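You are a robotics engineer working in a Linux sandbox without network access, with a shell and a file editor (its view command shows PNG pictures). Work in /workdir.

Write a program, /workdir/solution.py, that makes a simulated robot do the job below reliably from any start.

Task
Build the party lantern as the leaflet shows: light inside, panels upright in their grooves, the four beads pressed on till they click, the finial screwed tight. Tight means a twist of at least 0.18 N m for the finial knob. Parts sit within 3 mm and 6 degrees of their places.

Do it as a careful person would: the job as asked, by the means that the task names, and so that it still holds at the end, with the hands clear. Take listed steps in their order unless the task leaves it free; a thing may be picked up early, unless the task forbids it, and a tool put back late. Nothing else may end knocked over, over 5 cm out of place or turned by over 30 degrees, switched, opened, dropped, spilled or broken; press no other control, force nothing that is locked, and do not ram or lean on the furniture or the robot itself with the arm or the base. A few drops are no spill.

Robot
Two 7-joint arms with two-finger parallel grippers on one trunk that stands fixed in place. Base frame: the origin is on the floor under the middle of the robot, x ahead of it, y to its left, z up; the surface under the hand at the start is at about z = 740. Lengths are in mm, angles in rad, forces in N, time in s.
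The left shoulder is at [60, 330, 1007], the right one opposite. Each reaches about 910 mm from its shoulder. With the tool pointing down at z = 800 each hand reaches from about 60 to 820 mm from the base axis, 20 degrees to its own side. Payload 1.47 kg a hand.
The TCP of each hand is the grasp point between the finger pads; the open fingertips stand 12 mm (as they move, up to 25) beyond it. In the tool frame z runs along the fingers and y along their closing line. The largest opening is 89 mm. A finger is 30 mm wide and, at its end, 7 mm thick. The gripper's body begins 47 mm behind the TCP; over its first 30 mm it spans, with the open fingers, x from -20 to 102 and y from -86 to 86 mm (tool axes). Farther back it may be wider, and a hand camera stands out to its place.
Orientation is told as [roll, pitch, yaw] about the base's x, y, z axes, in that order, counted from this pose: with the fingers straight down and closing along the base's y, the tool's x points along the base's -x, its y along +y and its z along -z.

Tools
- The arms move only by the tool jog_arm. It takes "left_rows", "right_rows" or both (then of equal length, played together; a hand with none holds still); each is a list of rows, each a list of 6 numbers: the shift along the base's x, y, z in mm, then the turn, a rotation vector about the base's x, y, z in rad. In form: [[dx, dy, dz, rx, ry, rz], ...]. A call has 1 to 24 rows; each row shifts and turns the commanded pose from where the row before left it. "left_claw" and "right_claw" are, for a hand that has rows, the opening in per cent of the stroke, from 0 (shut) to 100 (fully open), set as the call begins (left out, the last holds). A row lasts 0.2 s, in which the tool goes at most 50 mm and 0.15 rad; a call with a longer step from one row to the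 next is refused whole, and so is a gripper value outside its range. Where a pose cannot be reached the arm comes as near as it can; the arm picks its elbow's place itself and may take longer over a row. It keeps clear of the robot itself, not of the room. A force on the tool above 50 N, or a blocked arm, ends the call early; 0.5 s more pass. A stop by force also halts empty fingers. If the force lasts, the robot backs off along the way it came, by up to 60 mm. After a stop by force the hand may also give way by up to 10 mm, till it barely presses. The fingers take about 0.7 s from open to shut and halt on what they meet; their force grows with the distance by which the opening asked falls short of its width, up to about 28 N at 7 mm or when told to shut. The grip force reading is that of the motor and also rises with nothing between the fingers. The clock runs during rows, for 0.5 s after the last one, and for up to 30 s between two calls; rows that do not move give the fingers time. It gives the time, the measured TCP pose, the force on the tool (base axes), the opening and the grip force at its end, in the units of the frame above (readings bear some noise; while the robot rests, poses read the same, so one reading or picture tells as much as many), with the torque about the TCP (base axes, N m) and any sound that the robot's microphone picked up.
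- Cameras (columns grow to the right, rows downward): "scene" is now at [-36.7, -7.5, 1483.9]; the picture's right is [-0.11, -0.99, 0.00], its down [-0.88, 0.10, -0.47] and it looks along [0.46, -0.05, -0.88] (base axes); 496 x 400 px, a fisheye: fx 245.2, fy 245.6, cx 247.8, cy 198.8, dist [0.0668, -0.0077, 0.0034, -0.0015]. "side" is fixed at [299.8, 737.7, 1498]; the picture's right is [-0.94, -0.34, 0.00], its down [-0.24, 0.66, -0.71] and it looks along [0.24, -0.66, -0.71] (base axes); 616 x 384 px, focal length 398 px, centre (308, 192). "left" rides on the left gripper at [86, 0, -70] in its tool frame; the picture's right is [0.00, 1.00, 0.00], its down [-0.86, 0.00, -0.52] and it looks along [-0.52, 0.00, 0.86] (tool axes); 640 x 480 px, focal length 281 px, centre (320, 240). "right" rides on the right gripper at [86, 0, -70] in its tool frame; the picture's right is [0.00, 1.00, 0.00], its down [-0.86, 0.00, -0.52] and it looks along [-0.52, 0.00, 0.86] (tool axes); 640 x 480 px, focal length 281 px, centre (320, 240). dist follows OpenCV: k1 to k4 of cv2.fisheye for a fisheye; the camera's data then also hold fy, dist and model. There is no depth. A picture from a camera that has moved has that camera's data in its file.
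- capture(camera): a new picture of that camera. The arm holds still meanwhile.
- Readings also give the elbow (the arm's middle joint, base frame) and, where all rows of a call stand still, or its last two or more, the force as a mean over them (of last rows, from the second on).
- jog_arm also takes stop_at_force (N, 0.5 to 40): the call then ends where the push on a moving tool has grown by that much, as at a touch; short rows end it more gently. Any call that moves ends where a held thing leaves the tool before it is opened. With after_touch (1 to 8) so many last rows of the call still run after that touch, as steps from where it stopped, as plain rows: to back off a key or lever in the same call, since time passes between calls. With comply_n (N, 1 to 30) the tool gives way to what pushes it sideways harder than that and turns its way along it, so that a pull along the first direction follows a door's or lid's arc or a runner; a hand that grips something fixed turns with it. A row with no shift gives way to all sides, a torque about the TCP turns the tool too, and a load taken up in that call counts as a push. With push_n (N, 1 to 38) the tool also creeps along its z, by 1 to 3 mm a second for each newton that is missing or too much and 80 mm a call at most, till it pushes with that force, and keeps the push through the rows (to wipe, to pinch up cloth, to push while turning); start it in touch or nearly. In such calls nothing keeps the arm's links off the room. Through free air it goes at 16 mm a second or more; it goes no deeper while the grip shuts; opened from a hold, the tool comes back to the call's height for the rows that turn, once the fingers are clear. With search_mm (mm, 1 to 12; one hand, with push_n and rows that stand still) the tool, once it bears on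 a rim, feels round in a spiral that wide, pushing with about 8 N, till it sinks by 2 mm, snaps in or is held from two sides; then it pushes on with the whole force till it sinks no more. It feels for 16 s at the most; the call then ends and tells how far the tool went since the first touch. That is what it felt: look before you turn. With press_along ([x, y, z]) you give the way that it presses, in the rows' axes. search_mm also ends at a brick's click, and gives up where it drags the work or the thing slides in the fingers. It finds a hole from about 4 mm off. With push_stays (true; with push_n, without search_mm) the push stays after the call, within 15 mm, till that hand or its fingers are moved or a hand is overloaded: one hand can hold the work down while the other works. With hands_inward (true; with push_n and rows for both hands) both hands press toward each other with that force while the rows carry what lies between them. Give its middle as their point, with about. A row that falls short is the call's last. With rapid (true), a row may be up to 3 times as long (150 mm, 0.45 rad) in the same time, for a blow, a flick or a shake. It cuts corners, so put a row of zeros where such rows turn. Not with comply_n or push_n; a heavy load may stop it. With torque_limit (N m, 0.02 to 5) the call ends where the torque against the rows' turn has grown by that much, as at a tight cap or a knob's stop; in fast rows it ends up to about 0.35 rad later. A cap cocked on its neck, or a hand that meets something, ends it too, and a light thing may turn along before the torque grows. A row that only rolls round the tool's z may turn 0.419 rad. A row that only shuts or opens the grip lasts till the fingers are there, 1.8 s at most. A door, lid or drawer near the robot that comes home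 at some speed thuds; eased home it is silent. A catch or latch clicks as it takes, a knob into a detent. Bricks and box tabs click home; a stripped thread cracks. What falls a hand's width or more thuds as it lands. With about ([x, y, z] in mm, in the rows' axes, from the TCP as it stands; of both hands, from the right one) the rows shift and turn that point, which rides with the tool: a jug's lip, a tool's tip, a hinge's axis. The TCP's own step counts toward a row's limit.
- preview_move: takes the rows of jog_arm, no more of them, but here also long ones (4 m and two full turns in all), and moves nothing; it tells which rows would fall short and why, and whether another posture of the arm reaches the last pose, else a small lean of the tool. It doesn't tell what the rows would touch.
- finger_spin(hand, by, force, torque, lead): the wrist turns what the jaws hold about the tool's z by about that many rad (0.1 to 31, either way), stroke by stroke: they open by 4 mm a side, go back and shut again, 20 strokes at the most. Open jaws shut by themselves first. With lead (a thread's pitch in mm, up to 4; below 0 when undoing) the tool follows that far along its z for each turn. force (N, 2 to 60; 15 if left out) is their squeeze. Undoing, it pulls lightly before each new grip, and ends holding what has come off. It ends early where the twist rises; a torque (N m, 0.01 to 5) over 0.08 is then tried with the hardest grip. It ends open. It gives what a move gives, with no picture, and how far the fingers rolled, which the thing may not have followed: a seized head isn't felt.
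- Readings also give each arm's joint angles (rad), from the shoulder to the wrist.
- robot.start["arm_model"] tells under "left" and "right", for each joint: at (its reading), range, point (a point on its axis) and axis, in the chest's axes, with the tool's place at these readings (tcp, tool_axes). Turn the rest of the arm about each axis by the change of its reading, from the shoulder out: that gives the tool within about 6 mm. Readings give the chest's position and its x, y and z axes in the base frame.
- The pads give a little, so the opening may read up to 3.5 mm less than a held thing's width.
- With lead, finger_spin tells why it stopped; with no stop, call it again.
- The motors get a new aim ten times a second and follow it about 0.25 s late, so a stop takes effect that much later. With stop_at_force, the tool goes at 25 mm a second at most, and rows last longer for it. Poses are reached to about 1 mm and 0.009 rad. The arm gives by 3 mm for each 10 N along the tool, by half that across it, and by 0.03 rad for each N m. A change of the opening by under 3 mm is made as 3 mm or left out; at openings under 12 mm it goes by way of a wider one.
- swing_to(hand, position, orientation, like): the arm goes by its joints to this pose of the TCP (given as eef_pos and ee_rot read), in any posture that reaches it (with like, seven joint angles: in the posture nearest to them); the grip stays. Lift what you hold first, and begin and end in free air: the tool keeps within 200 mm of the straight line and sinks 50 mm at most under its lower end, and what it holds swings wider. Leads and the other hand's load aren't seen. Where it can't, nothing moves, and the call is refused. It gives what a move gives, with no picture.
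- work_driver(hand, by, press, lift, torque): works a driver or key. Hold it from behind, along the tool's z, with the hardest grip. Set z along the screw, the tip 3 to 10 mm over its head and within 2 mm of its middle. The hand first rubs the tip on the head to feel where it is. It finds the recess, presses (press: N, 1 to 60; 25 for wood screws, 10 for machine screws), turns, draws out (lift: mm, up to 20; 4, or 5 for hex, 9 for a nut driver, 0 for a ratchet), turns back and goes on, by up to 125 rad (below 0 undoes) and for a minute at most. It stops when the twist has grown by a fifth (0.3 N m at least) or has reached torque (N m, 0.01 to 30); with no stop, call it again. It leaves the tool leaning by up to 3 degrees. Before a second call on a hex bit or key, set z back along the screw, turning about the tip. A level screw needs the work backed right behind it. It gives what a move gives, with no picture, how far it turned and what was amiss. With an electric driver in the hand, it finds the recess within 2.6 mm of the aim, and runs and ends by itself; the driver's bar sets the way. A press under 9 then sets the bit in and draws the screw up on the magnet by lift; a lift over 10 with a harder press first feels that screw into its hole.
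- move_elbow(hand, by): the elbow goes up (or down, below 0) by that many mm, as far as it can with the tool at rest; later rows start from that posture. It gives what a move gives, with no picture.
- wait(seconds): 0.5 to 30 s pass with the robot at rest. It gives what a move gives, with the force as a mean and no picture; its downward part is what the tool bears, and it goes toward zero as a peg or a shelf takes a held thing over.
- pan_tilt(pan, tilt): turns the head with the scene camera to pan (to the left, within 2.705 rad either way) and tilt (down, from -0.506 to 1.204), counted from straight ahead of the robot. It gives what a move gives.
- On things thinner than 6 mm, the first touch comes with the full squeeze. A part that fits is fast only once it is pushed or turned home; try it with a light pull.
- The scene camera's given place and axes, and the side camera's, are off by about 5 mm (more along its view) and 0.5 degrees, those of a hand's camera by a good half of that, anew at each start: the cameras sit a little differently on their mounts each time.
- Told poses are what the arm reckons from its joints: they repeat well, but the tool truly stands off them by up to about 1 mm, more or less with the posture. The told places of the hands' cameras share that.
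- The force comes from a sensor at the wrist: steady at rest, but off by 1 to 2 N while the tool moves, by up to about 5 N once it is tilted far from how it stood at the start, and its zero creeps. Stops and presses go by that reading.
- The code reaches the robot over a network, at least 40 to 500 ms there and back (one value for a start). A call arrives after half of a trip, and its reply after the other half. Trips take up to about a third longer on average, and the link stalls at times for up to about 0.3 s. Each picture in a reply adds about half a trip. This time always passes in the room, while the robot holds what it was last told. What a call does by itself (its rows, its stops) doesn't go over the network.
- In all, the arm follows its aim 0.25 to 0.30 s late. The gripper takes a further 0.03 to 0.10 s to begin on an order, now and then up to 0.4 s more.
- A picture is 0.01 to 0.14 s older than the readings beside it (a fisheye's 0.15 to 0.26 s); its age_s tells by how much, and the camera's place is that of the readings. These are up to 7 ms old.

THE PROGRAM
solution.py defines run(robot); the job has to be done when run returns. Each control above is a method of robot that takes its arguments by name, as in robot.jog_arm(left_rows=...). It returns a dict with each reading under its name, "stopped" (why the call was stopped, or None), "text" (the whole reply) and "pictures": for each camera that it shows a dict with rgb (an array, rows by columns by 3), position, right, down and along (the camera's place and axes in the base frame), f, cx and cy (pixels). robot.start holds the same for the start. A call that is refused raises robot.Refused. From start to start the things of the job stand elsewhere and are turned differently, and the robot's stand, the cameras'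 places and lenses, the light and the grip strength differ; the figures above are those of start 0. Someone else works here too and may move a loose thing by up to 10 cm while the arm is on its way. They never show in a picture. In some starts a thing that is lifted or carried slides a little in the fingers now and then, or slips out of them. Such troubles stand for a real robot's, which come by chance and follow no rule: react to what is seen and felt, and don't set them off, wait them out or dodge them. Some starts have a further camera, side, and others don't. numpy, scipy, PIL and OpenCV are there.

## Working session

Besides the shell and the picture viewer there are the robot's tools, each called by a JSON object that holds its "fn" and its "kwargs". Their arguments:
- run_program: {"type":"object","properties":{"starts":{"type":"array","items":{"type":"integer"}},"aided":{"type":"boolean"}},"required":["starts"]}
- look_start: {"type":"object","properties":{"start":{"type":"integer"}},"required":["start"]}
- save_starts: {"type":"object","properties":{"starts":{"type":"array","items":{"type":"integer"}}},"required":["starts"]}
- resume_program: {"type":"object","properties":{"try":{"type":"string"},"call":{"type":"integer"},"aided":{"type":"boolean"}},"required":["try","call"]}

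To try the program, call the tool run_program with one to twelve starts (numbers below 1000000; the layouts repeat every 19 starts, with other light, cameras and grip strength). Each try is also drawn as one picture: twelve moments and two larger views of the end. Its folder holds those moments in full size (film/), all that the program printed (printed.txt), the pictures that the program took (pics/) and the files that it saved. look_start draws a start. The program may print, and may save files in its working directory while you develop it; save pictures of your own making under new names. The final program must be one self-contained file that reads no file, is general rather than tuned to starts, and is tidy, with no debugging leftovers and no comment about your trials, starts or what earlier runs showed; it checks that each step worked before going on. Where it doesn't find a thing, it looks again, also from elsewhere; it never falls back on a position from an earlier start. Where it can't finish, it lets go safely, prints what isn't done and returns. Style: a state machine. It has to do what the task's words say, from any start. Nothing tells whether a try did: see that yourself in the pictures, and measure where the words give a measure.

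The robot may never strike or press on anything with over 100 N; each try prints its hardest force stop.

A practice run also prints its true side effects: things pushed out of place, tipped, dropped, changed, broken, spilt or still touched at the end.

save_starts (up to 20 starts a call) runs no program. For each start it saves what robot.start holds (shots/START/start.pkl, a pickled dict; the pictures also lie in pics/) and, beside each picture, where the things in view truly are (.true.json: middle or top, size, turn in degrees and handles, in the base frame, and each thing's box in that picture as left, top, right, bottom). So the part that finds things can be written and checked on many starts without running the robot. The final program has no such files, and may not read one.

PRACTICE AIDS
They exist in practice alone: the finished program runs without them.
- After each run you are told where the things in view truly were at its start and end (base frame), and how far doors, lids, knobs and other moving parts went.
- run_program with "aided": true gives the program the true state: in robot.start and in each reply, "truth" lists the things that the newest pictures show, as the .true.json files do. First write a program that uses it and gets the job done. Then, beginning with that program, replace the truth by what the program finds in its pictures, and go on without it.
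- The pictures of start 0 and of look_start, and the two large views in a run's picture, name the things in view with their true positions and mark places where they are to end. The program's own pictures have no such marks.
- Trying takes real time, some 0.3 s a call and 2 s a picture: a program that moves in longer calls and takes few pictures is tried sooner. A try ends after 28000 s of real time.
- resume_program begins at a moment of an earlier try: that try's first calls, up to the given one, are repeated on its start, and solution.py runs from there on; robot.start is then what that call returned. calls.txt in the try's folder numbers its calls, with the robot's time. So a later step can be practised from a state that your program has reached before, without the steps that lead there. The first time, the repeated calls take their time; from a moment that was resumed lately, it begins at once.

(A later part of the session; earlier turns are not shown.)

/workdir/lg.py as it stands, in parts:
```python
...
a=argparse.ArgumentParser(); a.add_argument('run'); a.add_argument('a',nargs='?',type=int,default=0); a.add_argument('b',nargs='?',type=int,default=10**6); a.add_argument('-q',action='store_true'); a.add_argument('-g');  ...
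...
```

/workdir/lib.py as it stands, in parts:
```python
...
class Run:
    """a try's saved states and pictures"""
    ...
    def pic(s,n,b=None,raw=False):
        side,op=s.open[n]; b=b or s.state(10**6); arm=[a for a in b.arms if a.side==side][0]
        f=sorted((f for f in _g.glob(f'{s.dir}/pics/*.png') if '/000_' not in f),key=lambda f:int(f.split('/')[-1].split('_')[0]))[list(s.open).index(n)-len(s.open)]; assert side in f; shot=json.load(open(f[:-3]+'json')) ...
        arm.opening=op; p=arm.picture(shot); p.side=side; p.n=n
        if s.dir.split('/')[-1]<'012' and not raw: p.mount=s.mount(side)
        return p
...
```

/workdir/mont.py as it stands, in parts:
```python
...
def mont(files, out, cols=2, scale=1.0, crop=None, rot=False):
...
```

```bash
cd /workdir && cat src/g_plan.py src/z_dev.py; cat lib.py lg.py mk_ex.py
```

```text
# ------------------------------------------------------------------ planning

GAP = 14.0          # how much wider than a part the fingers open
HOVER = 8.0         # a part is lined up this far above the lantern's top

Hold = namedtuple("Hold", "cost lean tool")         # tool is the tool's pose in the part's frame
End = namedtuple("End", "cost part lift")           # a part's pose, left or reached by a straight lift
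Plan = namedtuple("Plan", "arm seen hold pick put seats")       # seen: the part's pose when it was planned


@functools.lru_cache(maxsize=None)
def holds_of(kind):
    """The ways to hold a kind of part; the first has the tool on the part's axis."""
    grip, holds = GRIPS[kind], []
    fingers, rest = hand_shapes(round(grip.width + 3))
    for lean in np.radians([0, 10, 20, 30] + [45, 60, 70, 80, 90] * (len(kind.rests) > 1)):
        pads = [(edge, bite) for edge in (0, 4, 8) for bite in (grip.bite, 5)]
        if not lean:
            pads = [(edge, grip.bite) for edge in ((0,) if kind.period else (0, -8, 8))]
        for side in (1, -1) if lean else (1,):
            axes = turn(Y * side * lean) @ DOWN
            for slide in grip.slides:
                for edge, bite in pads:
                    tool = pose(grip.touch + X * slide + axes @ (side * edge, 0, bite - tip_reach(grip.width)), axes)
                    if (clearance(fingers, tool, kind.shape, np.eye(4), 2) > 0.7
                            and clearance(rest, tool, kind.shape, np.eye(4), 5) > 3):
                        holds.append(Hold(0.05 * abs(edge) + 0.1 * (grip.bite - bite) + 0.02 * abs(slide), lean, tool))
    return holds


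class Planner:
    """Chooses an arm and a hold for a part, and ways through the air."""

    def __init__(self, scene, arms):
        self.scene, self.arms, self.working = scene, arms, None

    def hand_over_to(self, arm):
        """Makes this the working arm, once the other one is out of the way."""
        for other in self.arms:
            if other is not arm:
                self.park(other)
        if arm.wound and not arm.load:
            self.park(arm)
        self.working = arm

    def park(self, arm):
        if apart(arm.tool, arm.parking()) > 20 or arm.wound:
            self.working = arm
            if arm.follow(self.route(arm, arm.parking(), arm.opening)):
                raise Trouble(f"the {arm.side} arm was stopped: {arm.stopped}")
            arm.swing_to_parking()

    def obstacles(self, without=None):
        return Obstacles(self.scene.bodies(without))

    def crowding(self, arm, tool, width, obstacles):
        """How cramped the hand is on its way straight down to this pose; infinite if it has no room."""
        fingers, rest = hand_shapes(round(width + GAP))
        if (self.scene.headroom(hand_shapes(round(width))[0], tool, 1.5) < 0.6
                or self.scene.headroom(fingers, tool, 1.5) < 0.6 or self.scene.headroom(rest, tool, 3) < 6):
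            return math.inf
        way = [raised(tool, height) for height in (0, 15, 35, 70)]
        near = obstacles.room([(fingers, at) for at in way], 7)
        if near < 0.6:
            return math.inf
        far = obstacles.room([(rest, at) for at in way] + [(FOREARM, arm.forearm(tool))], 15)
        return math.inf if far < 4 else float(3 * ramp(near, 7, 0) + 3 * ramp(far, 15, 3))

    @staticmethod
    def ranked(arm, hold, ends):
        """The ends that the arm reaches with this hold, the easiest first, as (cost, end)."""
        costs = [(end.cost + arm.strain(end.part @ hold.tool), end) for end in ends
                 if arm.span(raised(end.part, end.lift) @ hold.tool) <= arm.SPAN]
        return sorted((item for item in costs if item[0] < math.inf), key=lambda item: item[0])

    def easiest(self, arm, hold, ranked, width, obstacles, banned):
        best = (math.inf, None)
        for cost, end in ranked:
            tool = end.part @ hold.tool
            if cost >= best[0]:
                break
            if not any(other is arm and np.less(gap_between(tool, at), (40, 0.2)).all() for other, at in banned):
                best = min(best, (cost + self.crowding(arm, tool, width, obstacles), end), key=lambda item: item[0])
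        return best

    def transfer(self, thing, holds, puts, seats):
        """The easiest plan that takes the thing to one of puts(hold), or None."""
        kind, obstacles, queue, banned = thing.kind, self.obstacles(thing), [], []
        top, width = apply(thing.pose, kind.shape.corners)[:, 2].max(), GRIPS[kind].width
        fingers = hand_shapes(round(width + GAP))[0]
        skews = (0.0, 0.2, -0.2, 0.4, -0.4) if kind in KNOBS and tilt_of(thing.pose) > 1 else (0.0,)
        twins = [(8 * abs(skew), upright(thing.middle, skew) @ shifted(twin, -thing.middle))    # the fingers square it
                 for twin in kind.twins(thing.pose) if abs(twin[2, 1]) < 0.6 for skew in skews]
        for hold in holds:
            picks = [End(cost, twin, max(45.0, top + 20 - apply(twin @ hold.tool, fingers.corners)[:, 2].min()))
                     for cost, twin in twins if (twin @ hold.tool)[2, 2] < -0.4]
            for arm in self.arms:
                ends = [self.ranked(arm, hold, picks)]
                ends.append(self.ranked(arm, hold, puts(hold)) if ends[0] else [])
                if all(ends):
                    own = hold._replace(cost=hold.cost + 0.5 * (arm is not self.working))
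                    queue.append((own.cost + ends[0][0][0] + ends[1][0][0], len(queue), arm, own, ends, None))
        heapq.heapify(queue)
        while queue and len(banned) < 20:
            cost, order, arm, hold, ends, plan = heapq.heappop(queue)
            if plan is None:
                pick = self.easiest(arm, hold, ends[0], width, obstacles, banned)
                put = self.easiest(arm, hold, ends[1], width, obstacles, banned) if pick[1] else pick
                if put[1]:
                    plan = Plan(arm, thing.pose, hold, pick[1], put[1], seats)
                    heapq.heappush(queue, (hold.cost + pick[0] + put[0], order, arm, hold, ends, plan))
                continue
            self.hand_over_to(arm)
            beyond = self.beyond_reach(plan)
            note("plan", kind.name, arm.side, cost, "lean", math.degrees(hold.lean), hold.cost, plan.pick.part @ hold.tool, plan.put.part @ hold.tool, "ok" if beyond is None else "no")  #dev
            if beyond is None:
                return plan
            banned.append((arm, beyond))
            queue = [item[:5] + (None,) for item in queue] + [(cost, order, arm, hold, ends, None)]
            heapq.heapify(queue)
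        return None

    @staticmethod
    def beyond_reach(plan):
        """Asks the robot; gives the first of the plan's two tool poses that it can't reach."""
        arm, way = plan.arm, []
        at, twist = arm.aim, arm.twist
        for end in (plan.pick, plan.put):
            tool = end.part @ plan.hold.tool
            hover = raised(tool, end.lift)
            level = max(at[2, 3], hover[2, 3])
            sweep = arm.sweep(raised(at, level - at[2, 3]), raised(hover, level - hover[2, 3]), twist, 6)
            way += [*map(arm.within_reach, sweep), hover, tool, hover]
            if not arm.can_follow(way):
                return tool
            at, twist = hover, arm.twist_of(hover)
        return None

    def free_spots(self, thing, most=5):
        """Roomy places on the mat, well apart from each other."""
        scene, obstacles = self.scene, self.obstacles(thing)
        spots = grid(apply(scene.mat, (*MAT_MIDDLE, 0)), 400, 25.0)
        room = -scene.beyond_mat(spots) + 10
        for low, high in zip(obstacles.lows, obstacles.highs):
            outside = np.maximum(low - spots, spots - high)[:, :2].clip(0)
            room = np.minimum(room, np.linalg.norm(outside, axis=1))
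        worth = np.minimum(room, 90) - 0.03 * np.linalg.norm(spots - thing.middle, axis=1)
        chosen = []
        for index in np.argsort(-worth):
            if (len(chosen) < most and room[index] > thing.kind.shape.high[0] + 20
                    and all(np.linalg.norm(spots[index] - spot) > 70 for spot in chosen)):
                chosen.append(spots[index])
        return chosen

    def set_downs(self, kind, hold, spots, poses):
        """Ends that leave the part on one of the spots, turned as one of the (cost, pose) pairs."""
        fingers, ends = hand_shapes(round(GRIPS[kind].width))[0], []
        for cost, at in poses:
            foot = apply(at, kind.shape.corners)[:, 2].min()
            drop = max(0.0, foot + 1.5 - apply(at @ hold.tool, fingers.corners)[:, 2].min())
            if drop < 5 and (at @ hold.tool)[2, 2] < -0.4:
                ends += [End(cost + 0.3 * drop, upright(spot + Z * (drop - foot), yaw) @ at, 40.0)
                         for spot in spots for yaw in np.arange(0, FULL, FULL / 12)]
        return ends

    def to_lantern(self, thing, place):
        kind, scene = thing.kind, self.scene
        lift = scene.lantern.high[2] + HOVER - place[2, 3]
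        ends = [End(0.0, twin, lift) for twin in kind.twins(scene.base @ place)]
        holds = [hold for hold in holds_of(kind) if hold.lean < (0.8 if kind is POST else 0.55)]
        return self.transfer(thing, holds[:1] if kind is FINIAL else holds, lambda hold: ends, True)

    def to_its_foot(self, thing):
        """Stands the part on a free spot; a squat one rights itself from a slant."""
        kind, spots = thing.kind, self.free_spots(thing)
        slants = (0.0,) if kind.period else (0.0, 0.17, -0.17, 0.32, -0.32, 0.47, -0.47)
        poses = [(5 * abs(slant), pose(axes=turn(Y * slant))) for slant in slants]
        return self.transfer(thing, holds_of(kind), lambda hold: self.set_downs(kind, hold, spots, poses), False)

    def to_a_better_place(self, thing):
        """Lays the part on a free spot as it lies now, but turned another way."""
        kind, spots = thing.kind, self.free_spots(thing)
        poses = [(0.0, pose(axes=turn(Y * side * QUARTER))) for side in (1, -1)]
        return self.transfer(thing, holds_of(kind), lambda hold: self.set_downs(kind, hold, spots, poses), False)

    def route(self, arm, goal, opening):
        """A way up, across and down to the goal; a long one passes higher than the lantern's top."""
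        other = next(other for other in self.arms if other is not arm)
        obstacles = Obstacles(self.scene.bodies() + [(PALM, other.tool), (FOREARM, other.forearm(other.tool))])
        carried = [*arm.load, *((shape, np.eye(4)) for shape in hand_shapes(round(opening)))]
        start = arm.aim
        floor = MAT + (self.scene.lantern.high[2] if apart(start, goal) > 130 else 15)
        wanted = 18 if apart(start, goal) > 20 or gap_between(start, goal)[1] > 0.3 else 4

        def room(tool):
            bodies = [(shape, tool @ at) for shape, at in carried]
            above = min(apply(at, shape.corners)[:, 2].min() for shape, at in bodies) - floor
            return above if above < wanted else obstacles.room(bodies + [(FOREARM, arm.forearm(tool))], 20)

        for level in np.arange(max(start[2, 3], goal[2, 3]), 1250, 20):
            first, last = (raised(at, level - at[2, 3]) for at in (start, goal))
            across = [arm.within_reach(at) for at in [first, *arm.sweep(first, last, arm.twist)]]
            if all(room(at) >= wanted for at in across[::-1]):
                rises, sinks = (int(level - at[2, 3] > 3) for at in (start, goal))
                return across[:1] * (2 * rises) + across[1:] + across[-1:] * sinks + [goal]
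        raise Trouble(f"the {arm.side} arm has no free way")

    def view(self, arm, point, height, twist):
        """A pose from which the arm's camera sees the point well, at least this high above it."""
        tool = arm.posed(point + Z * height, twist)
        obstacles, hand = self.obstacles(), hand_shapes(round(STROKE))
        for extra in range(0, 300, 15):
            at = arm.within_reach(shifted(tool, Z * extra + tool[:3, 0] * (0.45 * (height + extra) - 55)))
            if obstacles.room([(shape, at) for shape in hand], 25) >= 25:
                break
        return at


# ---- development only
import pickle as _pk, time as _tm, io as _io, os as _os, base64 as _b64, traceback as _tb
_LOG = open('log.txt', 'w', buffering=1)
_KINDS = {k.name: k for k in (BASE, LIGHT, POST, PANEL, FRAME, BEAD, LARGE_ROOF, SMALL_ROOF, FINIAL, STORE, LEAFLET)}
_SHAPES = {'s:' + n: k.shape for n, k in _KINDS.items()}
_SHAPES.update({'h:' + k.name: s for k, s in HOLDERS.items()})
def _fmt(a):
    if isinstance(a, np.ndarray) and a.shape == (4, 4):
        ax = a[:3, :3] @ DOWN if a[2, 2] < -0.3 else a[:3, :3]
        return '(%.1f,%.1f,%.1f y%.1f t%.1f)' % (*a[:3, 3], math.degrees(yaw_of(ax)), math.degrees(tilt_of(ax)))
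    if isinstance(a, np.ndarray): return '[' + ' '.join('%.3g' % v if abs(v) < 1 else '%.1f' % v for v in a.round(3)) + ']'
    if isinstance(a, (float, np.floating)): return '%.2f' % a
    return str(a)
def note(*a): print('    ', *map(_fmt, a), file=_LOG)
class _P(_pk.Pickler):
    def persistent_id(s, o):
        if isinstance(o, Kind): return 'k:' + o.name
        if isinstance(o, _Robot): return 'robot'
        if isinstance(o, Shape):
            for n, x in _SHAPES.items():
                if x is o: return n
            return 'lantern'
        if isinstance(o, Picture): return 'none'
        if isinstance(o, type) and globals().get(o.__name__) is o and o is not Counter: return 'c:' + o.__name__
class _U(_pk.Unpickler):
    def persistent_load(s, i): return globals()[i[2:]] if i[:2] == 'c:' else _KINDS[i[2:]] if i[:2] == 'k:' else s.robot if i == 'robot' else _SHAPES.get(i)
_STATES = {}
def mark(b):
    r = b.robot
    print('==', b.state, 'call', r.n, 'clock %.0f' % r.clock, 'real %.0f' % (_tm.time() - r.t0), 'cpu %.0f' % _tm.process_time(), b.todo[0].kind.name if b.todo else '', len(b.todo), 'tries', b.tries, file=_LOG)
    f = _io.BytesIO(); _P(f).dump(b); _STATES[(r.n, b.state)] = f.getvalue(); _pk.dump(_STATES, open('states.pkl', 'wb'))
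    if STOP(b): raise SystemExit
class _Robot:
    def __init__(s, r, n=0): s.r, s.start, s.Refused, s.n, s.clock, s.t0, s.keys, s.seen = r, r.start, r.Refused, n, 0, _tm.time(), set(r.start), {}
    def __getattr__(s, name):
        def call(**k):
            s.n += 1
            args = {a: (_fmt(np.sum(v, 0)) + 'x%d' % len(v) if a.endswith('rows') else _fmt(v)) for a, v in k.items()}
            line = '%d %s %s' % (s.n, name, ' '.join('%s=%s' % kv for kv in args.items()))
            try: r = getattr(s.r, name)(**k)
            except Exception as e:
                print(line, 'REFUSED', e, file=_LOG); raise
            h = 'left' if 'left_rows' in k or k.get('hand') == 'left' else 'right'
            if name == 'preview_move': line += ' -> ' + r['text'][:300].replace('\n', ' ')
            elif h + '_eef_pos' in r:
                s.clock = r['clock']
                line += ' -> t%.1f %s %s F%s T%s o%.1f j7 %s' % (s.clock, _fmt(np.array(r[h + '_eef_pos'])), _fmt(np.array(r[h + '_ee_rot'])), _fmt(np.array(r[h + '_wrist_force'])), _fmt(np.array(r[h + '_ft_torque'])), r[h + '_opening'], ','.join('%.2f' % v for v in r[h + '_joint angles']))
                if r.get('stopped'): line += ' STOP ' + r['stopped'][:70]
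                extra = [l for l in r['text'].split('\n') if l.strip() and not l.startswith(('clock', 'left_', 'right_', 'chest', 'head pan', 'stopped'))]
                if extra: line += ' TEXT ' + ' / '.join(extra)[:500]
                new = {a: r[a] for a in r if a not in s.keys and a not in ('stopped', 'truth', 'text', 'pictures')}
                if new: line += ' KEYS ' + str(new)[:300]
            print(line, file=_LOG)
            if name == 'capture' and r.get('truth'):
                T = r['truth']; T = T.get('things', T) if isinstance(T, dict) else T
                rows = ['%s %s y%.1f t%.1f' % (t['name'], t.get('centre'), t.get('yaw', 0), t.get('tilt', 0)) for t in T]
                fresh = [x for x in rows if x not in s.seen]; s.seen.update(dict.fromkeys(rows))
                if fresh: print('     TRUTH', ' | '.join(fresh), file=_LOG)
            return r
        return call
def run(robot):
    if RESUME:
        n, data = RESUME
        r = _Robot(robot, n); u = _U(_io.BytesIO(_b64.b64decode(data))); u.robot = r; b = u.load()
        built, b.scene.built, b.scene.lantern = b.scene.built, [], BASE.shape
        for st in built: b.scene.add_to_lantern(st)
        PATCH(b)
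    else: b = Builder(_Robot(robot))
    try: b.run()
    except SystemExit: print('stopped for development')
    except Exception:
        _tb.print_exc(file=_LOG); print(_tb.format_exc()[-700:])
"""development: loads the sources as one module"""
import glob as _g, pickle, json, time, sys
for _f in sorted(_g.glob('/workdir/src/[a-y]_*.py')): exec(compile(open(_f).read(),_f,'exec'))
note=lambda *a:None
np.set_printoptions(suppress=True,linewidth=200,precision=2)
from mont import mont
def told_camera(p): 
    u,_,v=np.linalg.svd(np.c_[p['right'],p['down'],p['along']]); return pose(p['position'],u@v)
def told_tool(d,h): return pose(d[h+'_eef_pos'],Rotation.from_euler('xyz',d[h+'_ee_rot']).as_matrix()@DOWN)
def load_log(path):
    L=pickle.load(open(path,'rb')); out=[]; M={}
    for n,h,p,d in L: M.setdefault(h,[]).append(inverse(told_tool(d,h))@told_camera(p))
    M={h:pose(np.mean([m[:3,3] for m in ms],0),Rotation.from_matrix([m[:3,:3] for m in ms]).mean().as_matrix()) for h,ms in M.items()}
    for n,h,p,d in L:
        q=Picture(p,told_camera(p)@inverse(M[h]),M[h],d[h+'_opening']); q.name=n; q.side=h; q.d=d; out.append(q)
    return out
def truth(s):
    T={}
    for t in json.load(open(f'/workdir/shots/{s%19}/pics/000_scene.true.json'))['things']: T.setdefault(t['name'],[]).append(t)
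    return T
def project(pic,pts): return pic.pixels(apply(inverse(pic.camera),np.atleast_2d(pts)))
def brief(p): return '(%.1f,%.1f,%.1f y%.1f t%.1f)'%(*p[:3,3],math.degrees(yaw_of(p)),math.degrees(tilt_of(p)))
def draw(pic,items,scale=3,crop=None,gamma=0.7,size=None,text=None):
    """items: (shape,pose[,others])"""
    ms=[Match(pic,it[0],it[1],(list(it[2]) if len(it)>2 else [])+([] if it[0] is FINGER else pic.hand()),2) for it in items]
    if crop is None:
        u=np.vstack([project(pic,apply(it[1],it[0].corners)) for it in items]); lo=np.maximum(u.min(0)-15,0); hi=np.minimum(u.max(0)+15,pic.size)
        if (hi-lo).min()<5: lo,hi=np.zeros(2),pic.size
        crop=[int(lo[0]),int(lo[1]),int(hi[0]),int(hi[1])]
    im=pic.rgb[crop[1]:crop[3],crop[0]:crop[2]]
    if size: scale=size/max(im.shape[:2])
    im=cv2.resize((255*(im/255)**gamma).astype('u1'),None,fx=scale,fy=scale,interpolation=cv2.INTER_CUBIC)
    for m in ms:
        for f,n,o,w in zip(m.found,m.normals,m.off,m.weights):
            q=((f-o*n-crop[:2]+.5)*scale-.5)*8
            cv2.circle(im,(int(q[0]),int(q[1])),9 if scale>1.5 else 5,(0,255,255) if abs(o)<1 and w>.15 else (255,0,255),-1,cv2.LINE_AA,3)
    im=np.ascontiguousarray(im[::-1,::-1])
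    if text: cv2.putText(im,text,(2,12),0,.45,(255,255,0),1)
    return im
import re as _re, io as _io
from PIL import Image as _Im
class Run:
    """a try's saved states and pictures"""
    def __init__(s,name):
        s.dir=_g.glob(f'/workdir/runs/*{name}')[0]; s.S=pickle.load(open(s.dir+'/states.pkl','rb')); s.open={}; o={'left':88.7,'right':88.7}
        for l in open(s.dir+'/log.txt'):
            m=_re.match(r'(\d+) (?:jog_arm |finger_spin hand=)(left|right).* o([\d.]+) j7',l)
            if m: o[m[2]]=float(m[3])
            m=_re.match(r'(\d+) capture camera=(left|right)',l)
            if m: s.open[int(m[1])]=(m[2],o[m[2]])
    def state(s,n,name=None):
        k=[k for k in s.S if k[0]<=n and (name is None or k[1]==name)][-1]
        K={k.name:k for k in (BASE,LIGHT,POST,PANEL,FRAME,BEAD,LARGE_ROOF,SMALL_ROOF,FINIAL,STORE,LEAFLET)}
        SH={'s:'+n:k.shape for n,k in K.items()}; SH.update({'h:'+k.name:v for k,v in HOLDERS.items()})
        class U(pickle.Unpickler):
            def persistent_load(u,i): return globals()[i[2:]] if i[:2]=='c:' else K[i[2:]] if i[:2]=='k:' else SH.get(i)
        b=U(_io.BytesIO(s.S[k])).load(); built,b.scene.built,b.scene.lantern=b.scene.built,[],BASE.shape
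        b.scene.built=built[:-1]
        for a in b.arms: a.__dict__.setdefault('wound',False); a.__dict__.setdefault('offset',np.zeros(3))
        if built: b.scene.add_to_lantern(built[-1])
        return b
    def pic(s,n,b=None,raw=False):
        side,op=s.open[n]; b=b or s.state(10**6); arm=[a for a in b.arms if a.side==side][0]
        f=sorted((f for f in _g.glob(f'{s.dir}/pics/*.png') if '/000_' not in f),key=lambda f:int(f.split('/')[-1].split('_')[0]))[list(s.open).index(n)-len(s.open)]; assert side in f; shot=json.load(open(f[:-3]+'json')); shot['rgb']=np.array(_Im.open(f).convert('RGB'))
        arm.opening=op; p=arm.picture(shot); p.side=side; p.n=n
        if s.dir.split('/')[-1]<'012' and not raw: p.mount=s.mount(side)
        return p
    def mount(s,side):
        """old runs: measured anew"""
        import os
        f=f'{s.dir}/mount_{side}.npy'
        if not os.path.exists(f):
            ns=[n for n in s.open if s.open[n][0]==side][:3]; ps=[s.pic(n,raw=True) for n in ns]
            for p in ps: p.mount=MOUNT
            calibrate(ps,s.state(30).scene.base); np.save(f,ps[0].mount)
        return np.load(f)
    def pics(s,a,b):
        st=s.state(10**6); return [s.pic(n,st) for n in s.open if a<=n<=b]
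"""lg.py RUN [from call] [to call] [-q quiet: no plain moves] [-g regex]"""
import sys,re,glob,argparse
a=argparse.ArgumentParser(); a.add_argument('run'); a.add_argument('a',nargs='?',type=int,default=0); a.add_argument('b',nargs='?',type=int,default=10**6); a.add_argument('-q',action='store_true'); a.add_argument('-g'); a.add_argument('-w',type=int,default=200); a=a.parse_args()
for d in sorted(glob.glob(f'/workdir/runs/*{a.run}')):
  n=0; print('#',d[14:])
  for l in open(d+'/log.txt'):
    m=re.match(r'(\d+) (jog|cap|prev|fing|wait|swing|move_)',l)
    if m: n=int(m[1])
    if not a.a<=n<=a.b: continue
    l=re.sub(r" KEYS .*","",l.rstrip()); l=re.sub(r"(left|right) joints allow a turn about the tool's z of: \[[^]]*\]( / )?","",l); l=re.sub(r' TEXT *$','',l)
    l=l.replace('jog_arm ','').replace('left_rows=','L').replace('right_rows=','R').replace('stop_at_force','saf').replace('the force on the tool changed by as much as was asked; the commanded p','touch').replace('capture camera=','cap ').replace('press_along=[0, 0, -1]','').replace('     ',' ')
    l=re.sub(r'(left|right)_claw=','c',l); l=re.sub(r' j7 \S+','',l)
    if a.g:
        if re.search(a.g,l): print(n,l[:a.w])
        continue
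    if 'candidate' in l or re.match(r'\d+ cap',l) or 'every row' in l: continue
    if a.q and ((m and not re.search('STOP|TEXT|REFUSED|short',l)) or l.startswith('==')): continue
    print(l[:a.w])
"""mk_ex.py FILE: solution.py = sources up to e_arm + FILE"""
import glob,sys
s=''.join(open(f).read() for f in sorted(glob.glob('/workdir/src/[a-e]_*.py')))
s=''.join(l for l in s.splitlines(True) if not l.rstrip().endswith('#dev'))
s+=open(sys.argv[1]).read(); compile(s,'x','exec'); open('/workdir/solution.py','w').write(s)
```

View /workdir/start0/pics/000_side.png

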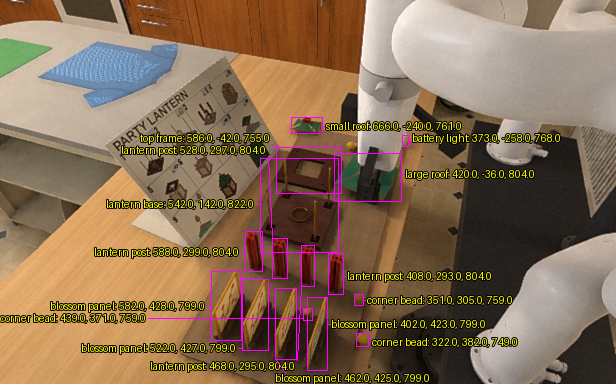

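```bash
cd /workdir && ls runs && cat ex4.py && python3 lg.py 011_start18 -q -w 170 | tail -60
```

```text
002_start0
003_start3
004_start16
004_start2
004_start4
005_start9
006_start10
006_start14
006_start6
007_start1
008_start4
009_start4
010_start12
010_start4
010_start9
011_start0
011_start1
011_start10
011_start11
011_start13
011_start15
011_start16
011_start17
011_start18
011_start5
011_start7
011_start8
012_start7
import time
def run(robot):
    log=open('log.txt','w',buffering=1); t0=time.time()
    class Spy:
        start=robot.start; Refused=robot.Refused
        def __getattr__(s,name):
            def call(**k):
                r=getattr(robot,name)(**k)
                h='left' if 'left_rows' in k or k.get('hand')=='left' else 'right'
                if name=='preview_move': print(name,r['text'][:300],file=log)
                else:
                    extra=[l for l in r['text'].split('\n') if l.strip() and not l.startswith(('clock','left_','right_','chest','head pan','left joints','right joints'))]
                    print(name,h,'t%.1f r%.0f'%(r['clock'],time.time()-t0),np.round(r[h+'_eef_pos']),np.round(r[h+'_ee_rot'],2),np.round(r[h+'_joint angles'],2),np.round(r[h+'_elbow']),' '.join(extra)[:200],file=log)
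                s.last=r
                return r
            return call
    np.set_printoptions(suppress=True,linewidth=200)
    spy=Spy(); L,R=Arm(spy,'left'),Arm(spy,'right')
    def go(arm,p,tw):
        goal=arm.within_reach(arm.posed(np.array(p,float)*(1,arm.sign,1),tw))
        way=[arm.within_reach(a) for a in arm.sweep(arm.aim,goal,arm.twist)]
        arm.follow(way)
    def reset(arm):
        r=spy.last; j=list(r[arm.side+'_joint angles'])
        b=arm.bearing(arm.tool)
        like=[-arm.sign*b, j[1]*math.cos(j[2]),0,j[3],0,j[5],j[6]]
        print('like',np.round(like,2),file=log)
        try: arm.read(spy.swing_to(hand=arm.side,position=list(r[arm.side+'_eef_pos']),orientation=list(r[arm.side+'_ee_rot']),like=like)); arm.aim=arm.tool
        except robot.Refused as e: print('refused',e,file=log)
    go(R,(300,500,1090),0)
    pts=[((300,500,1090),-2),((300,-48,960),1),((500,-90,960),-1),((500,-90,1030),-1),((300,-48,1030),2),((300,-48,940),2),((300,-48,1000),0),((500,-90,1000),-2),((500,-90,960),-2),((550,300,1030),0),((550,300,940),0),((300,300,940),2),((300,300,1040),2),((560,0,1040),-2)]
    for k in range(2):
        for p,tw in pts: go(L,p,tw)
    L.read(spy.move_elbow(hand='left',by=100)); L.aim=L.tool
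    reset(L)
    for p,tw in pts[:6]: go(L,p,tw)
    reset(L)
    go(L,*pts[0]); reset(L)
    for p,tw in pts[1:6]: go(L,p,tw)
280 L[0 0 -136.7 0 0 0]x18 saf=6 -> t543.8 [430.0 -20.4 977.5] [-0.002 0.002 2.8] F[-0.3 0.1 0.6] T[-0.02 0.02 -0.01] o3.7 STOP stopped in row 8 (left hand): the force on
 lowered 115.86 [-0.3 0.1 0.6]
 TRUTH blossom panel [432.0, -22.0, 938.0] y-21.0 t12.0
 held (-9.5,-0.4,92.8 y0.2 t0.0) 0.71 0.02 244
 lantern (440.2,35.3,748.3 y-20.9 t0.1) 0.79 934
 seated 116.32
282 L[0 0 0 0 0 0]x2 push_n=10  search_mm=3 -> t554.9 [426.8 -16.3 953.2] [-0.004 0.014 2.8] F[0.3 0 0.4] T[-0.02 0.05 -0.01] o3.7 STOP stopped in row 2 (left hand): it s
 searched 91.90 [0.3 0 0.4]
283 L[0 0 -94.4 0 0 0]x6 saf=6 -> t556.1 [426.7 -16.5 953.1] [-0.004 0.014 2.8] F[0 0.3 0.8] T[-0.03 0.03 -0.01] o3.7 STOP stopped in row 1 (left hand): the force on the 
 lowered 91.80 [0 0.3 0.8]
 TRUTH battery light [441.0, 34.0, 792.0] y21.0 t0.0 | lantern post [472.0, -37.0, 816.0] y-22.0 t0.0 | lantern post [369.0, 2.0, 816.0] y-110.0 t0.0 | blossom panel [430
 held (-9.6,-0.5,92.6 y0.2 t0.1) 0.69 0.01 236
 lantern (440.4,34.9,748.6 y-20.8 t0.2) 0.78 981
 seated 92.03
285 L[0 0 0 0 0 0]x2 push_n=10  search_mm=3 -> t575.1 [426.4 -18.1 952.6] [-0.005 0.025 2.9] F[-2.0 1.8 7.1] T[0.07 -0.09 0.04] o3.7 TEXT the left tool went since the fir
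 searched 91.27 [-2.0 1.8 7.1]
 TROUBLE the panel stops 91 mm short of its place
 TRUTH lantern base [440.0, 33.0, 822.0] y-21.0 t0.0 | battery light [441.0, 33.0, 792.0] y21.0 t0.0 | lantern post [472.0, -38.0, 816.0] y-22.0 t0.0 | blossom panel [433
 held (-9.8,-0.3,92.4 y0.1 t0.0) 0.67 0.03 244
 lantern (440.6,34.7,748.7 y-20.7 t0.1) 0.78 922
 error [-1.6 -0.692 -0.124 0.617 -6.4 9.8]
 settled [0.229 0.489 -0.788 3.5 0.811 -1.1]
291 L[0 0 -137.3 0 0 0]x18 saf=6 -> t585.3 [430.4 -21.0 976.8] [0.003 0.002 2.8] F[0.1 0.3 0.6] T[-0.04 0.09 -0.02] o3.7 STOP stopped in row 8 (left hand): the force on t
 lowered 115.69 [0.1 0.3 0.6]
 TRUTH blossom panel [433.0, -23.0, 938.0] y-21.0 t13.0
 held (-9.7,-0.4,92.4 y0.1 t0.0) 0.67 0.02 245
 lantern (440.5,34.6,748.6 y-20.7 t0.1) 0.80 952
 seated 115.80
293 L[0 0 0 0 0 0]x2 push_n=10  search_mm=3 -> t596.8 [431.6 -16.1 953.4] [0.002 0.014 2.8] F[-0.1 0 0.7] T[0.02 0.03 -0.01] o3.7 STOP stopped in row 2 (left hand): it sa
 searched 92.33 [-0.1 0 0.7]
294 L[0 0 -94.8 0 0 0]x6 saf=6 -> t598.1 [431.6 -16.2 953.4] [0.004 0.014 2.8] F[-0.4 -0.1 0.6] T[0.02 -0.01 -0.02] o3.7 STOP stopped in row 1 (left hand): the force on t
 lowered 92.33 [-0.4 -0.1 0.6]
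 TRUTH lantern post [408.0, 104.0, 816.0] y-112.0 t0.0 | lantern post [511.0, 65.0, 816.0] y-21.0 t0.0 | blossom panel [434.0, -18.0, 915.0] y-19.0 t14.0 | blossom panel 
 held (-9.6,-0.4,92.3 y0.1 t0.0) 0.68 0.04 236
 lantern (440.8,34.5,748.6 y-20.6 t0.2) 0.78 950
 seated 92.29
 TROUBLE the panel stops 92 mm short of its place
 TRUTH blossom panel [433.0, -23.0, 956.0] y-20.0 t13.0
 held (-9.8,-0.3,92.1 y0.1 t0.0) 0.68 0.01 243
 lantern (440.8,34.5,748.7 y-20.7 t0.1) 0.78 923
 error [-2.0 -0.087 0.162 -6.7 -1.5 -6.4]
 settled [0.174 0.412 0.555 3.3 -5.5 1.7]
303 L[0 0 -135.9 0 0 0]x18 saf=6 -> t611.0 [431.4 -20.6 976.5] [0.005 -0.004 2.8] F[-0.5 0.1 1.1] T[0.01 0.04 -0.02] o3.7 STOP stopped in row 8 (left hand): the force on 
 lowered 115.64 [-0.5 0.1 1.1]
 TRUTH blossom panel [434.0, -23.0, 938.0] y-21.0 t13.0
 held (-9.7,-0.4,92.2 y0.1 t0.0) 0.69 0.05 239
 lantern (440.7,34.3,748.4 y-20.6 t0.2) 0.80 948
 seated 115.82
305 L[0 0 0 0 0 0]x2 push_n=10  search_mm=3 -> t622.2 [431.7 -15.5 953.2] [0.002 0.009 2.8] F[0.3 0 0.3] T[0 0.05 -0.01] o3.7 STOP stopped in row 2 (left hand): it sank a
 searched 92.53 [0.3 0 0.3]
306 L[0 0 -95.0 0 0 0]x6 saf=6 -> t623.4 [431.7 -15.6 953.2] [0.003 0.011 2.8] F[0.1 0.1 0.5] T[0.02 0.04 -0.01] o3.7 STOP stopped in row 1 (left hand): the force on the 
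 lowered 92.51 [0.1 0.1 0.5]
 TRUTH lantern post [369.0, 1.0, 816.0] y-110.0 t0.0 | blossom panel [435.0, -18.0, 914.0] y-19.0 t14.0 | blossom panel [388.0, 53.0, 819.0] y69.0 t0.0 | blossom panel [4
 held (-9.7,-0.4,92.0 y0.1 t0.1) 0.66 0.02 236
 lantern (440.8,34.2,748.6 y-20.5 t0.2) 0.78 956
 seated 92.33
 TROUBLE the panel stops 92 mm short of its place
 TRUTH blossom panel [309.0, 273.0, 856.0] y-90.0 t13.0
 held (-10.3,0.1,92.1 y0.0 t0.1) 0.71 0.07 215
312 L[0 0 -43.8 0 0 0]x4 saf=4 -> t636.5 [309.4 274.6 847.2] [-0.002 -0.002 1.6] F[0 0.2 0.7] T[-0.04 0.02 -0.02] o3.7 STOP stopped in row 4 (left hand): the force on the
```

```bash
cd /workdir && python3 lg.py 011_start18 215 282 -w 210 | cut -c1-210 | tail -42; cat > tt.py <<'E'
from lib import *
r=Run('011_start18')
ns=[n for n in r.open if 235<=n<=285]; print(ns)
ims=[]
for n in ns:
    p=r.pic(n); im=(255*(p.rgb[:,250:390]/255)**.7).astype('u1'); im=cv2.resize(np.ascontiguousarray(im[::-1,::-1]),None,fx=1.6,fy=1.6); cv2.putText(im,str(n),(2,14),0,.5,(255,255,0),1); ims.append(im)
mont(ims[:8],'v/a.png',8)
E
python3 tt.py
```

```text
 lowered 115.96 [-0.5 0.3 0.9]
 TRUTH blossom panel [431.0, -22.0, 939.0] y-21.0 t10.0
 held (-8.8,-0.4,93.9 y0.2 t0.0) 0.73 0.01 242
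 lantern (440.3,35.5,748.5 y-21.0 t0.1) 0.80 951
 seated 115.90
269 L[0 0 0 0 0 0]x2 push_n=10  search_mm=3 -> t527.9 [429.2 -15.0 954.4] [0.004 0.011 2.8] F[0 0 0.7] T[-0.01 0.01 -0.01] o3.7 STOP stopped in row 2 (left hand): it sank and bears again, or is held from TEXT t
 searched 91.93 [0 0 0.7]
270 L[0 0 -94.4 0 0 0]x6 saf=6 -> t529.2 [429.2 -15.1 954.4] [0.004 0.011 2.8] F[-0.1 0.3 0.7] T[-0.02 0.03 -0.01] o3.7 STOP stopped in row 1 (left hand): the force on the tool changed by as much
 lowered 91.93 [-0.1 0.3 0.7]
 TRUTH lantern post [472.0, -37.0, 816.0] y-21.0 t0.0 | blossom panel [432.0, -17.0, 915.0] y-19.0 t12.0 | blossom panel [460.0, 85.0, 819.0] y159.0 t0.0
 held (-9.0,-0.4,93.6 y0.2 t0.0) 0.70 0.01 236
 lantern (440.3,35.0,748.5 y-20.9 t0.2) 0.79 954
 seated 92.05
 TROUBLE the panel stops 92 mm short of its place
== recover call 271 clock 529 real 3481 cpu 79 panel 9 tries 7
272 L[0 0 41.9 0 0 0]x1 saf=15 -> t533.1 [429.3 -15.0 996.0] [0.005 0.011 2.8] F[-0.1 0 -0.3] T[-0.02 -0.01 -0.02] o3.7
== carry call 272 clock 533 real 3512 cpu 79 panel 9 tries 7
273 L[0.196 -5.1 -0.322 0.008 0.009 -0.029]x2 -> t534.2 [429.8 -19.7 996.2] [-0.002 -0.003 2.8] F[0.4 0.2 -0.1] T[-0.06 0.06 -0.01] o3.7
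== line_up call 273 clock 534 real 3517 cpu 79 panel 9 tries 7
 TRUTH blossom panel [432.0, -21.0, 957.0] y-21.0 t11.0
 held (-9.3,-0.3,93.2 y0.2 t0.0) 0.70 0.03 242
 lantern (439.9,35.4,748.4 y-20.9 t0.2) 0.79 914
 error [-2.5 -0.243 -0.493 -4.9 -0.028 -0.898]
275 L[-2.5 0 0 0 0 0]x1 -> t536.6 [427.8 -20.4 996.1] [-0.002 -0.001 2.8] F[0.2 -0.1 0.2] T[-0.01 0.05 -0.02] o3.7
276 L[1.4 0.659 0 0 0 0]x1 -> t537.6 [428.9 -19.5 996.0] [-0.002 -0.003 2.8] F[0.2 0.1 0.2] T[-0.04 0.03 -0.02] o3.7
 settled [0.469 -0.307 -0.278 -2.9 -2.1 -0.982]
 TRUTH blossom panel [431.0, -21.0, 957.0] y-21.0 t11.0
 held (-9.4,-0.3,93.1 y0.2 t0.0) 0.70 0.02 243
 lantern (440.3,35.2,748.5 y-20.9 t0.1) 0.79 915
 error [-1.5 -0.659 -0.288 -4.8 0.284 -0.755]
278 L[-1.5 -0.659 0 0 0 0]x1 -> t540.1 [427.2 -20.4 995.7] [-0.002 -0.001 2.8] F[0 -0.1 0.1] T[-0.02 0.02 -0.02] o3.7
279 L[2.4 0 0 0 0 0]x1 -> t541.0 [429.7 -20.7 995.8] [-0.002 -0.003 2.8] F[0.4 -0.1 -0.1] T[-0.02 0.07 -0.02] o3.7
 settled [0.071 0.531 -0.206 -2.9 -2.1 -0.589]
== seat call 279 clock 541 real 3551 cpu 81 panel 9 tries 7
280 L[0 0 -136.7 0 0 0]x18 saf=6 -> t543.8 [430.0 -20.4 977.5] [-0.002 0.002 2.8] F[-0.3 0.1 0.6] T[-0.02 0.02 -0.01] o3.7 STOP stopped in row 8 (left hand): the force on the tool changed by as much
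 lowered 115.86 [-0.3 0.1 0.6]
 TRUTH blossom panel [432.0, -22.0, 938.0] y-21.0 t12.0
 held (-9.5,-0.4,92.8 y0.2 t0.0) 0.71 0.02 244
 lantern (440.2,35.3,748.3 y-20.9 t0.1) 0.79 934
 seated 116.32
282 L[0 0 0 0 0 0]x2 push_n=10  search_mm=3 -> t554.9 [426.8 -16.3 953.2] [-0.004 0.014 2.8] F[0.3 0 0.4] T[-0.02 0.05 -0.01] o3.7 STOP stopped in row 2 (left hand): it sank and bears again, or is held from TEX
 searched 91.90 [0.3 0 0.4]
[236, 239, 242, 248, 251, 254, 258, 261, 264, 268, 271, 274, 277, 281, 284]
```

View /workdir/v/a.png

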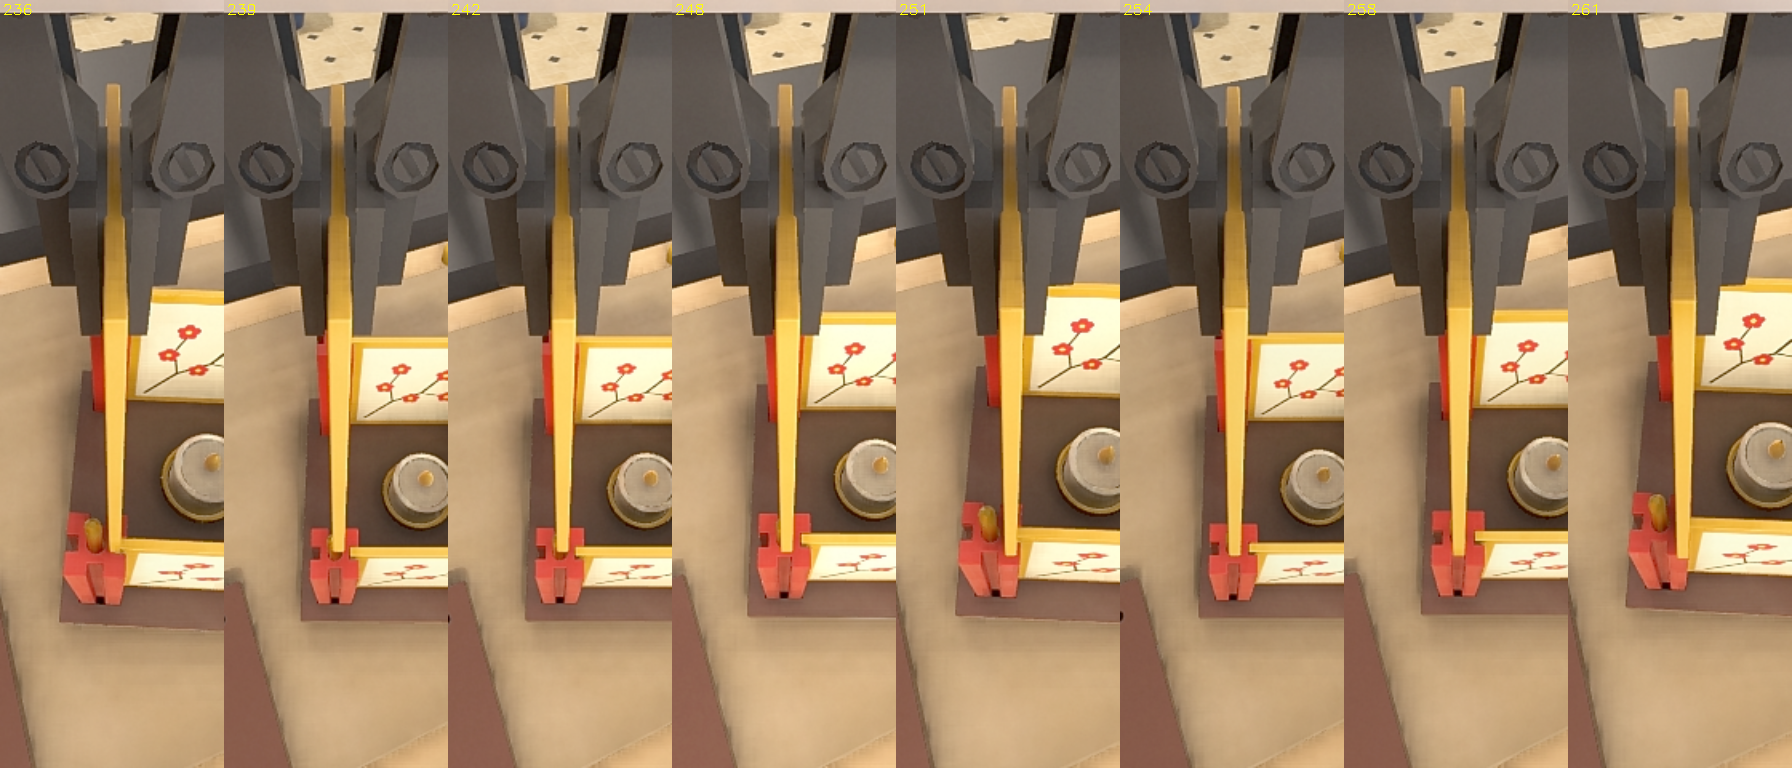

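```bash
cd /workdir && python3 lg.py 011_start18 196 252 -w 190 | cut -c1-190 | grep -v "^==" | grep -E "held|TRUTH|lowered|searched|error|saf|push|TROUBLE|settled" | cut -c1-150 | tail -48
```

```text
 settled [0.358 -0.199 1.0 2.1 -3.0 -0.361]
222 L[0 0 -135.5 0 0 0]x18 saf=6 -> t418.4 [424.0 -16.7 982.3] [0.003 0 2.8] F[0.2 0.1 0] T[-0.07 -0.01 -0.02] o3.7 STOP stopped in row 7 (left hand):
 lowered 118.55 [0.2 0.1 0]
 TRUTH lantern post [408.0, 106.0, 816.0] y-112.0 t0.0 | blossom panel [424.0, -18.0, 941.0] y-21.0 t5.0
 held (-3.9,-0.1,95.7 y0.0 t0.1) 0.86 0.13 231
224 L[0 0 0 0 0 0]x2 push_n=10  search_mm=3 -> t426.4 [425.1 -11.9 957.6] [-0.003 0.005 2.8] F[0 0.1 1.0] T[0.02 0.05 -0.01] o3.7 STOP stopped in row 
 searched 93.24 [0 0.1 1.0]
225 L[0 0 -95.7 0 0 0]x6 saf=6 -> t427.6 [425.4 -12.2 957.6] [-0.002 0.007 2.8] F[0.3 0 0.8] T[-0.02 0.01 -0.02] o3.7 STOP stopped in row 1 (left hand
 lowered 93.23 [0.3 0 0.8]
 TRUTH lantern base [439.0, 34.0, 822.0] y-22.0 t0.0 | lantern post [471.0, -37.0, 816.0] y-21.0 t0.0 | blossom panel [426.0, -13.0, 917.0] y-20.0 t7.
 held (-4.4,0.0,95.7 y-0.2 t0.1) 0.81 0.05 206
 TROUBLE the panel stops 93 mm short of its place
227 L[0 0 40.7 0 0 0]x1 saf=15 -> t431.5 [425.1 -11.8 998.4] [-0.002 0.007 2.8] F[0.2 0.3 -0.4] T[-0.06 0.03 -0.02] o3.7
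 TRUTH blossom panel [425.0, -18.0, 957.0] y-21.0 t6.0
 held (-4.8,-0.1,96.8 y-0.1 t0.1) 0.83 0.17 228
 error [-1.5 -0.391 1.3 -3.7 -0.334 -2.9]
 settled [0.348 -0.427 0.347 -2.6 -1.1 -3.5]
232 L[0 0 -136.2 0 0 0]x18 saf=6 -> t438.7 [424.6 -17.6 981.0] [0 -0.002 2.8] F[-0.3 0.2 0.7] T[-0.04 0.05 -0.02] o3.7 STOP stopped in row 7 (left han
 lowered 115.55 [-0.3 0.2 0.7]
 TRUTH battery light [440.0, 34.0, 792.0] y20.0 t0.0 | blossom panel [425.0, -18.0, 941.0] y-21.0 t6.0
 held (-5.3,-0.2,97.1 y0.1 t0.1) 0.86 0.16 230
234 L[0 0 0 0 0 0]x2 push_n=10  search_mm=3 -> t450.6 [421.7 -13.1 955.8] [-0.007 0.012 2.8] F[0 0.1 0.7] T[-0.01 0 0] o3.7 STOP stopped in row 2 (lef
 searched 89.91 [0 0.1 0.7]
235 L[0 0 -92.4 0 0 0]x6 saf=6 -> t451.8 [421.6 -13.5 955.7] [-0.005 0.012 2.8] F[-0.1 0.3 0.4] T[-0.03 0.02 -0.01] o3.7 STOP stopped in row 1 (left h
 lowered 89.81 [-0.1 0.3 0.4]
 TRUTH lantern base [439.0, 34.0, 822.0] y-21.0 t0.0 | lantern post [368.0, 3.0, 816.0] y-110.0 t0.0 | blossom panel [423.0, -15.0, 915.0] y-19.0 t9.0
 held (-6.1,-0.3,96.7 y0.1 t0.0) 0.80 0.00 218
 TROUBLE the panel stops 90 mm short of its place
237 L[0 0 43.7 0 0 0]x1 saf=15 -> t455.9 [421.8 -13.5 1000.0] [-0.005 0.012 2.8] F[0.1 -0.1 -0.3] T[-0.01 0.01 -0.02] o3.7
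 TRUTH blossom panel [428.0, -19.0, 959.0] y-21.0 t8.0
 held (-6.4,-0.3,96.7 y0.1 t0.0) 0.81 0.01 228
 error [-2.5 -0.657 -0.184 -5.5 3.6 -2.7]
 settled [-0.367 0.184 0.466 -2.8 1.1 -3.1]
 held (-6.9,-0.3,96.3 y0.1 t0.0) 0.81 0.00 230
 error [-1.9 -0.335 -0.077 -5.5 3.8 -2.1]
 settled [0.328 -0.366 0.355 -2.8 1.1 -2.9]
247 L[0 0 -136.1 0 0 0]x18 saf=6 -> t468.4 [427.5 -18.8 980.1] [-0.003 0 2.8] F[-0.2 0.2 0.8] T[-0.04 0.05 -0.02] o3.7 STOP stopped in row 8 (left han
 lowered 115.14 [-0.2 0.2 0.8]
 TRUTH blossom panel [429.0, -20.0, 940.0] y-21.0 t8.0
 held (-7.4,-0.3,95.9 y0.1 t0.0) 0.78 0.01 235
249 L[0 0 0 0 0 0]x2 push_n=10  search_mm=3 -> t479.8 [425.1 -13.5 955.2] [-0.004 0.01 2.8] F[-0.1 0.1 0.9] T[-0.03 0.02 -0.01] o3.7 STOP stopped in r
 searched 90.58 [-0.1 0.1 0.9]
250 L[0 0 -93.1 0 0 0]x6 saf=6 -> t481.0 [425.4 -13.7 955.2] [-0.004 0.01 2.8] F[0.1 0.2 0.4] T[-0.05 0.01 -0.02] o3.7 STOP stopped in row 1 (left han
 lowered 90.58 [0.1 0.2 0.4]
 TRUTH lantern base [440.0, 34.0, 822.0] y-21.0 t0.0 | lantern post [471.0, -37.0, 816.0] y-22.0 t0.0 | lantern post [369.0, 3.0, 816.0] y-110.0 t0.0 
 held (-7.8,-0.3,95.4 y0.1 t0.0) 0.74 0.01 225
 TROUBLE the panel stops 91 mm short of its place
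252 L[0 0 43.0 0 0 0]x1 saf=15 -> t484.8 [425.2 -13.2 998.0] [-0.004 0.01 2.8] F[0 0.1 -0.1] T[-0.03 0.01 -0.02] o3.7
```

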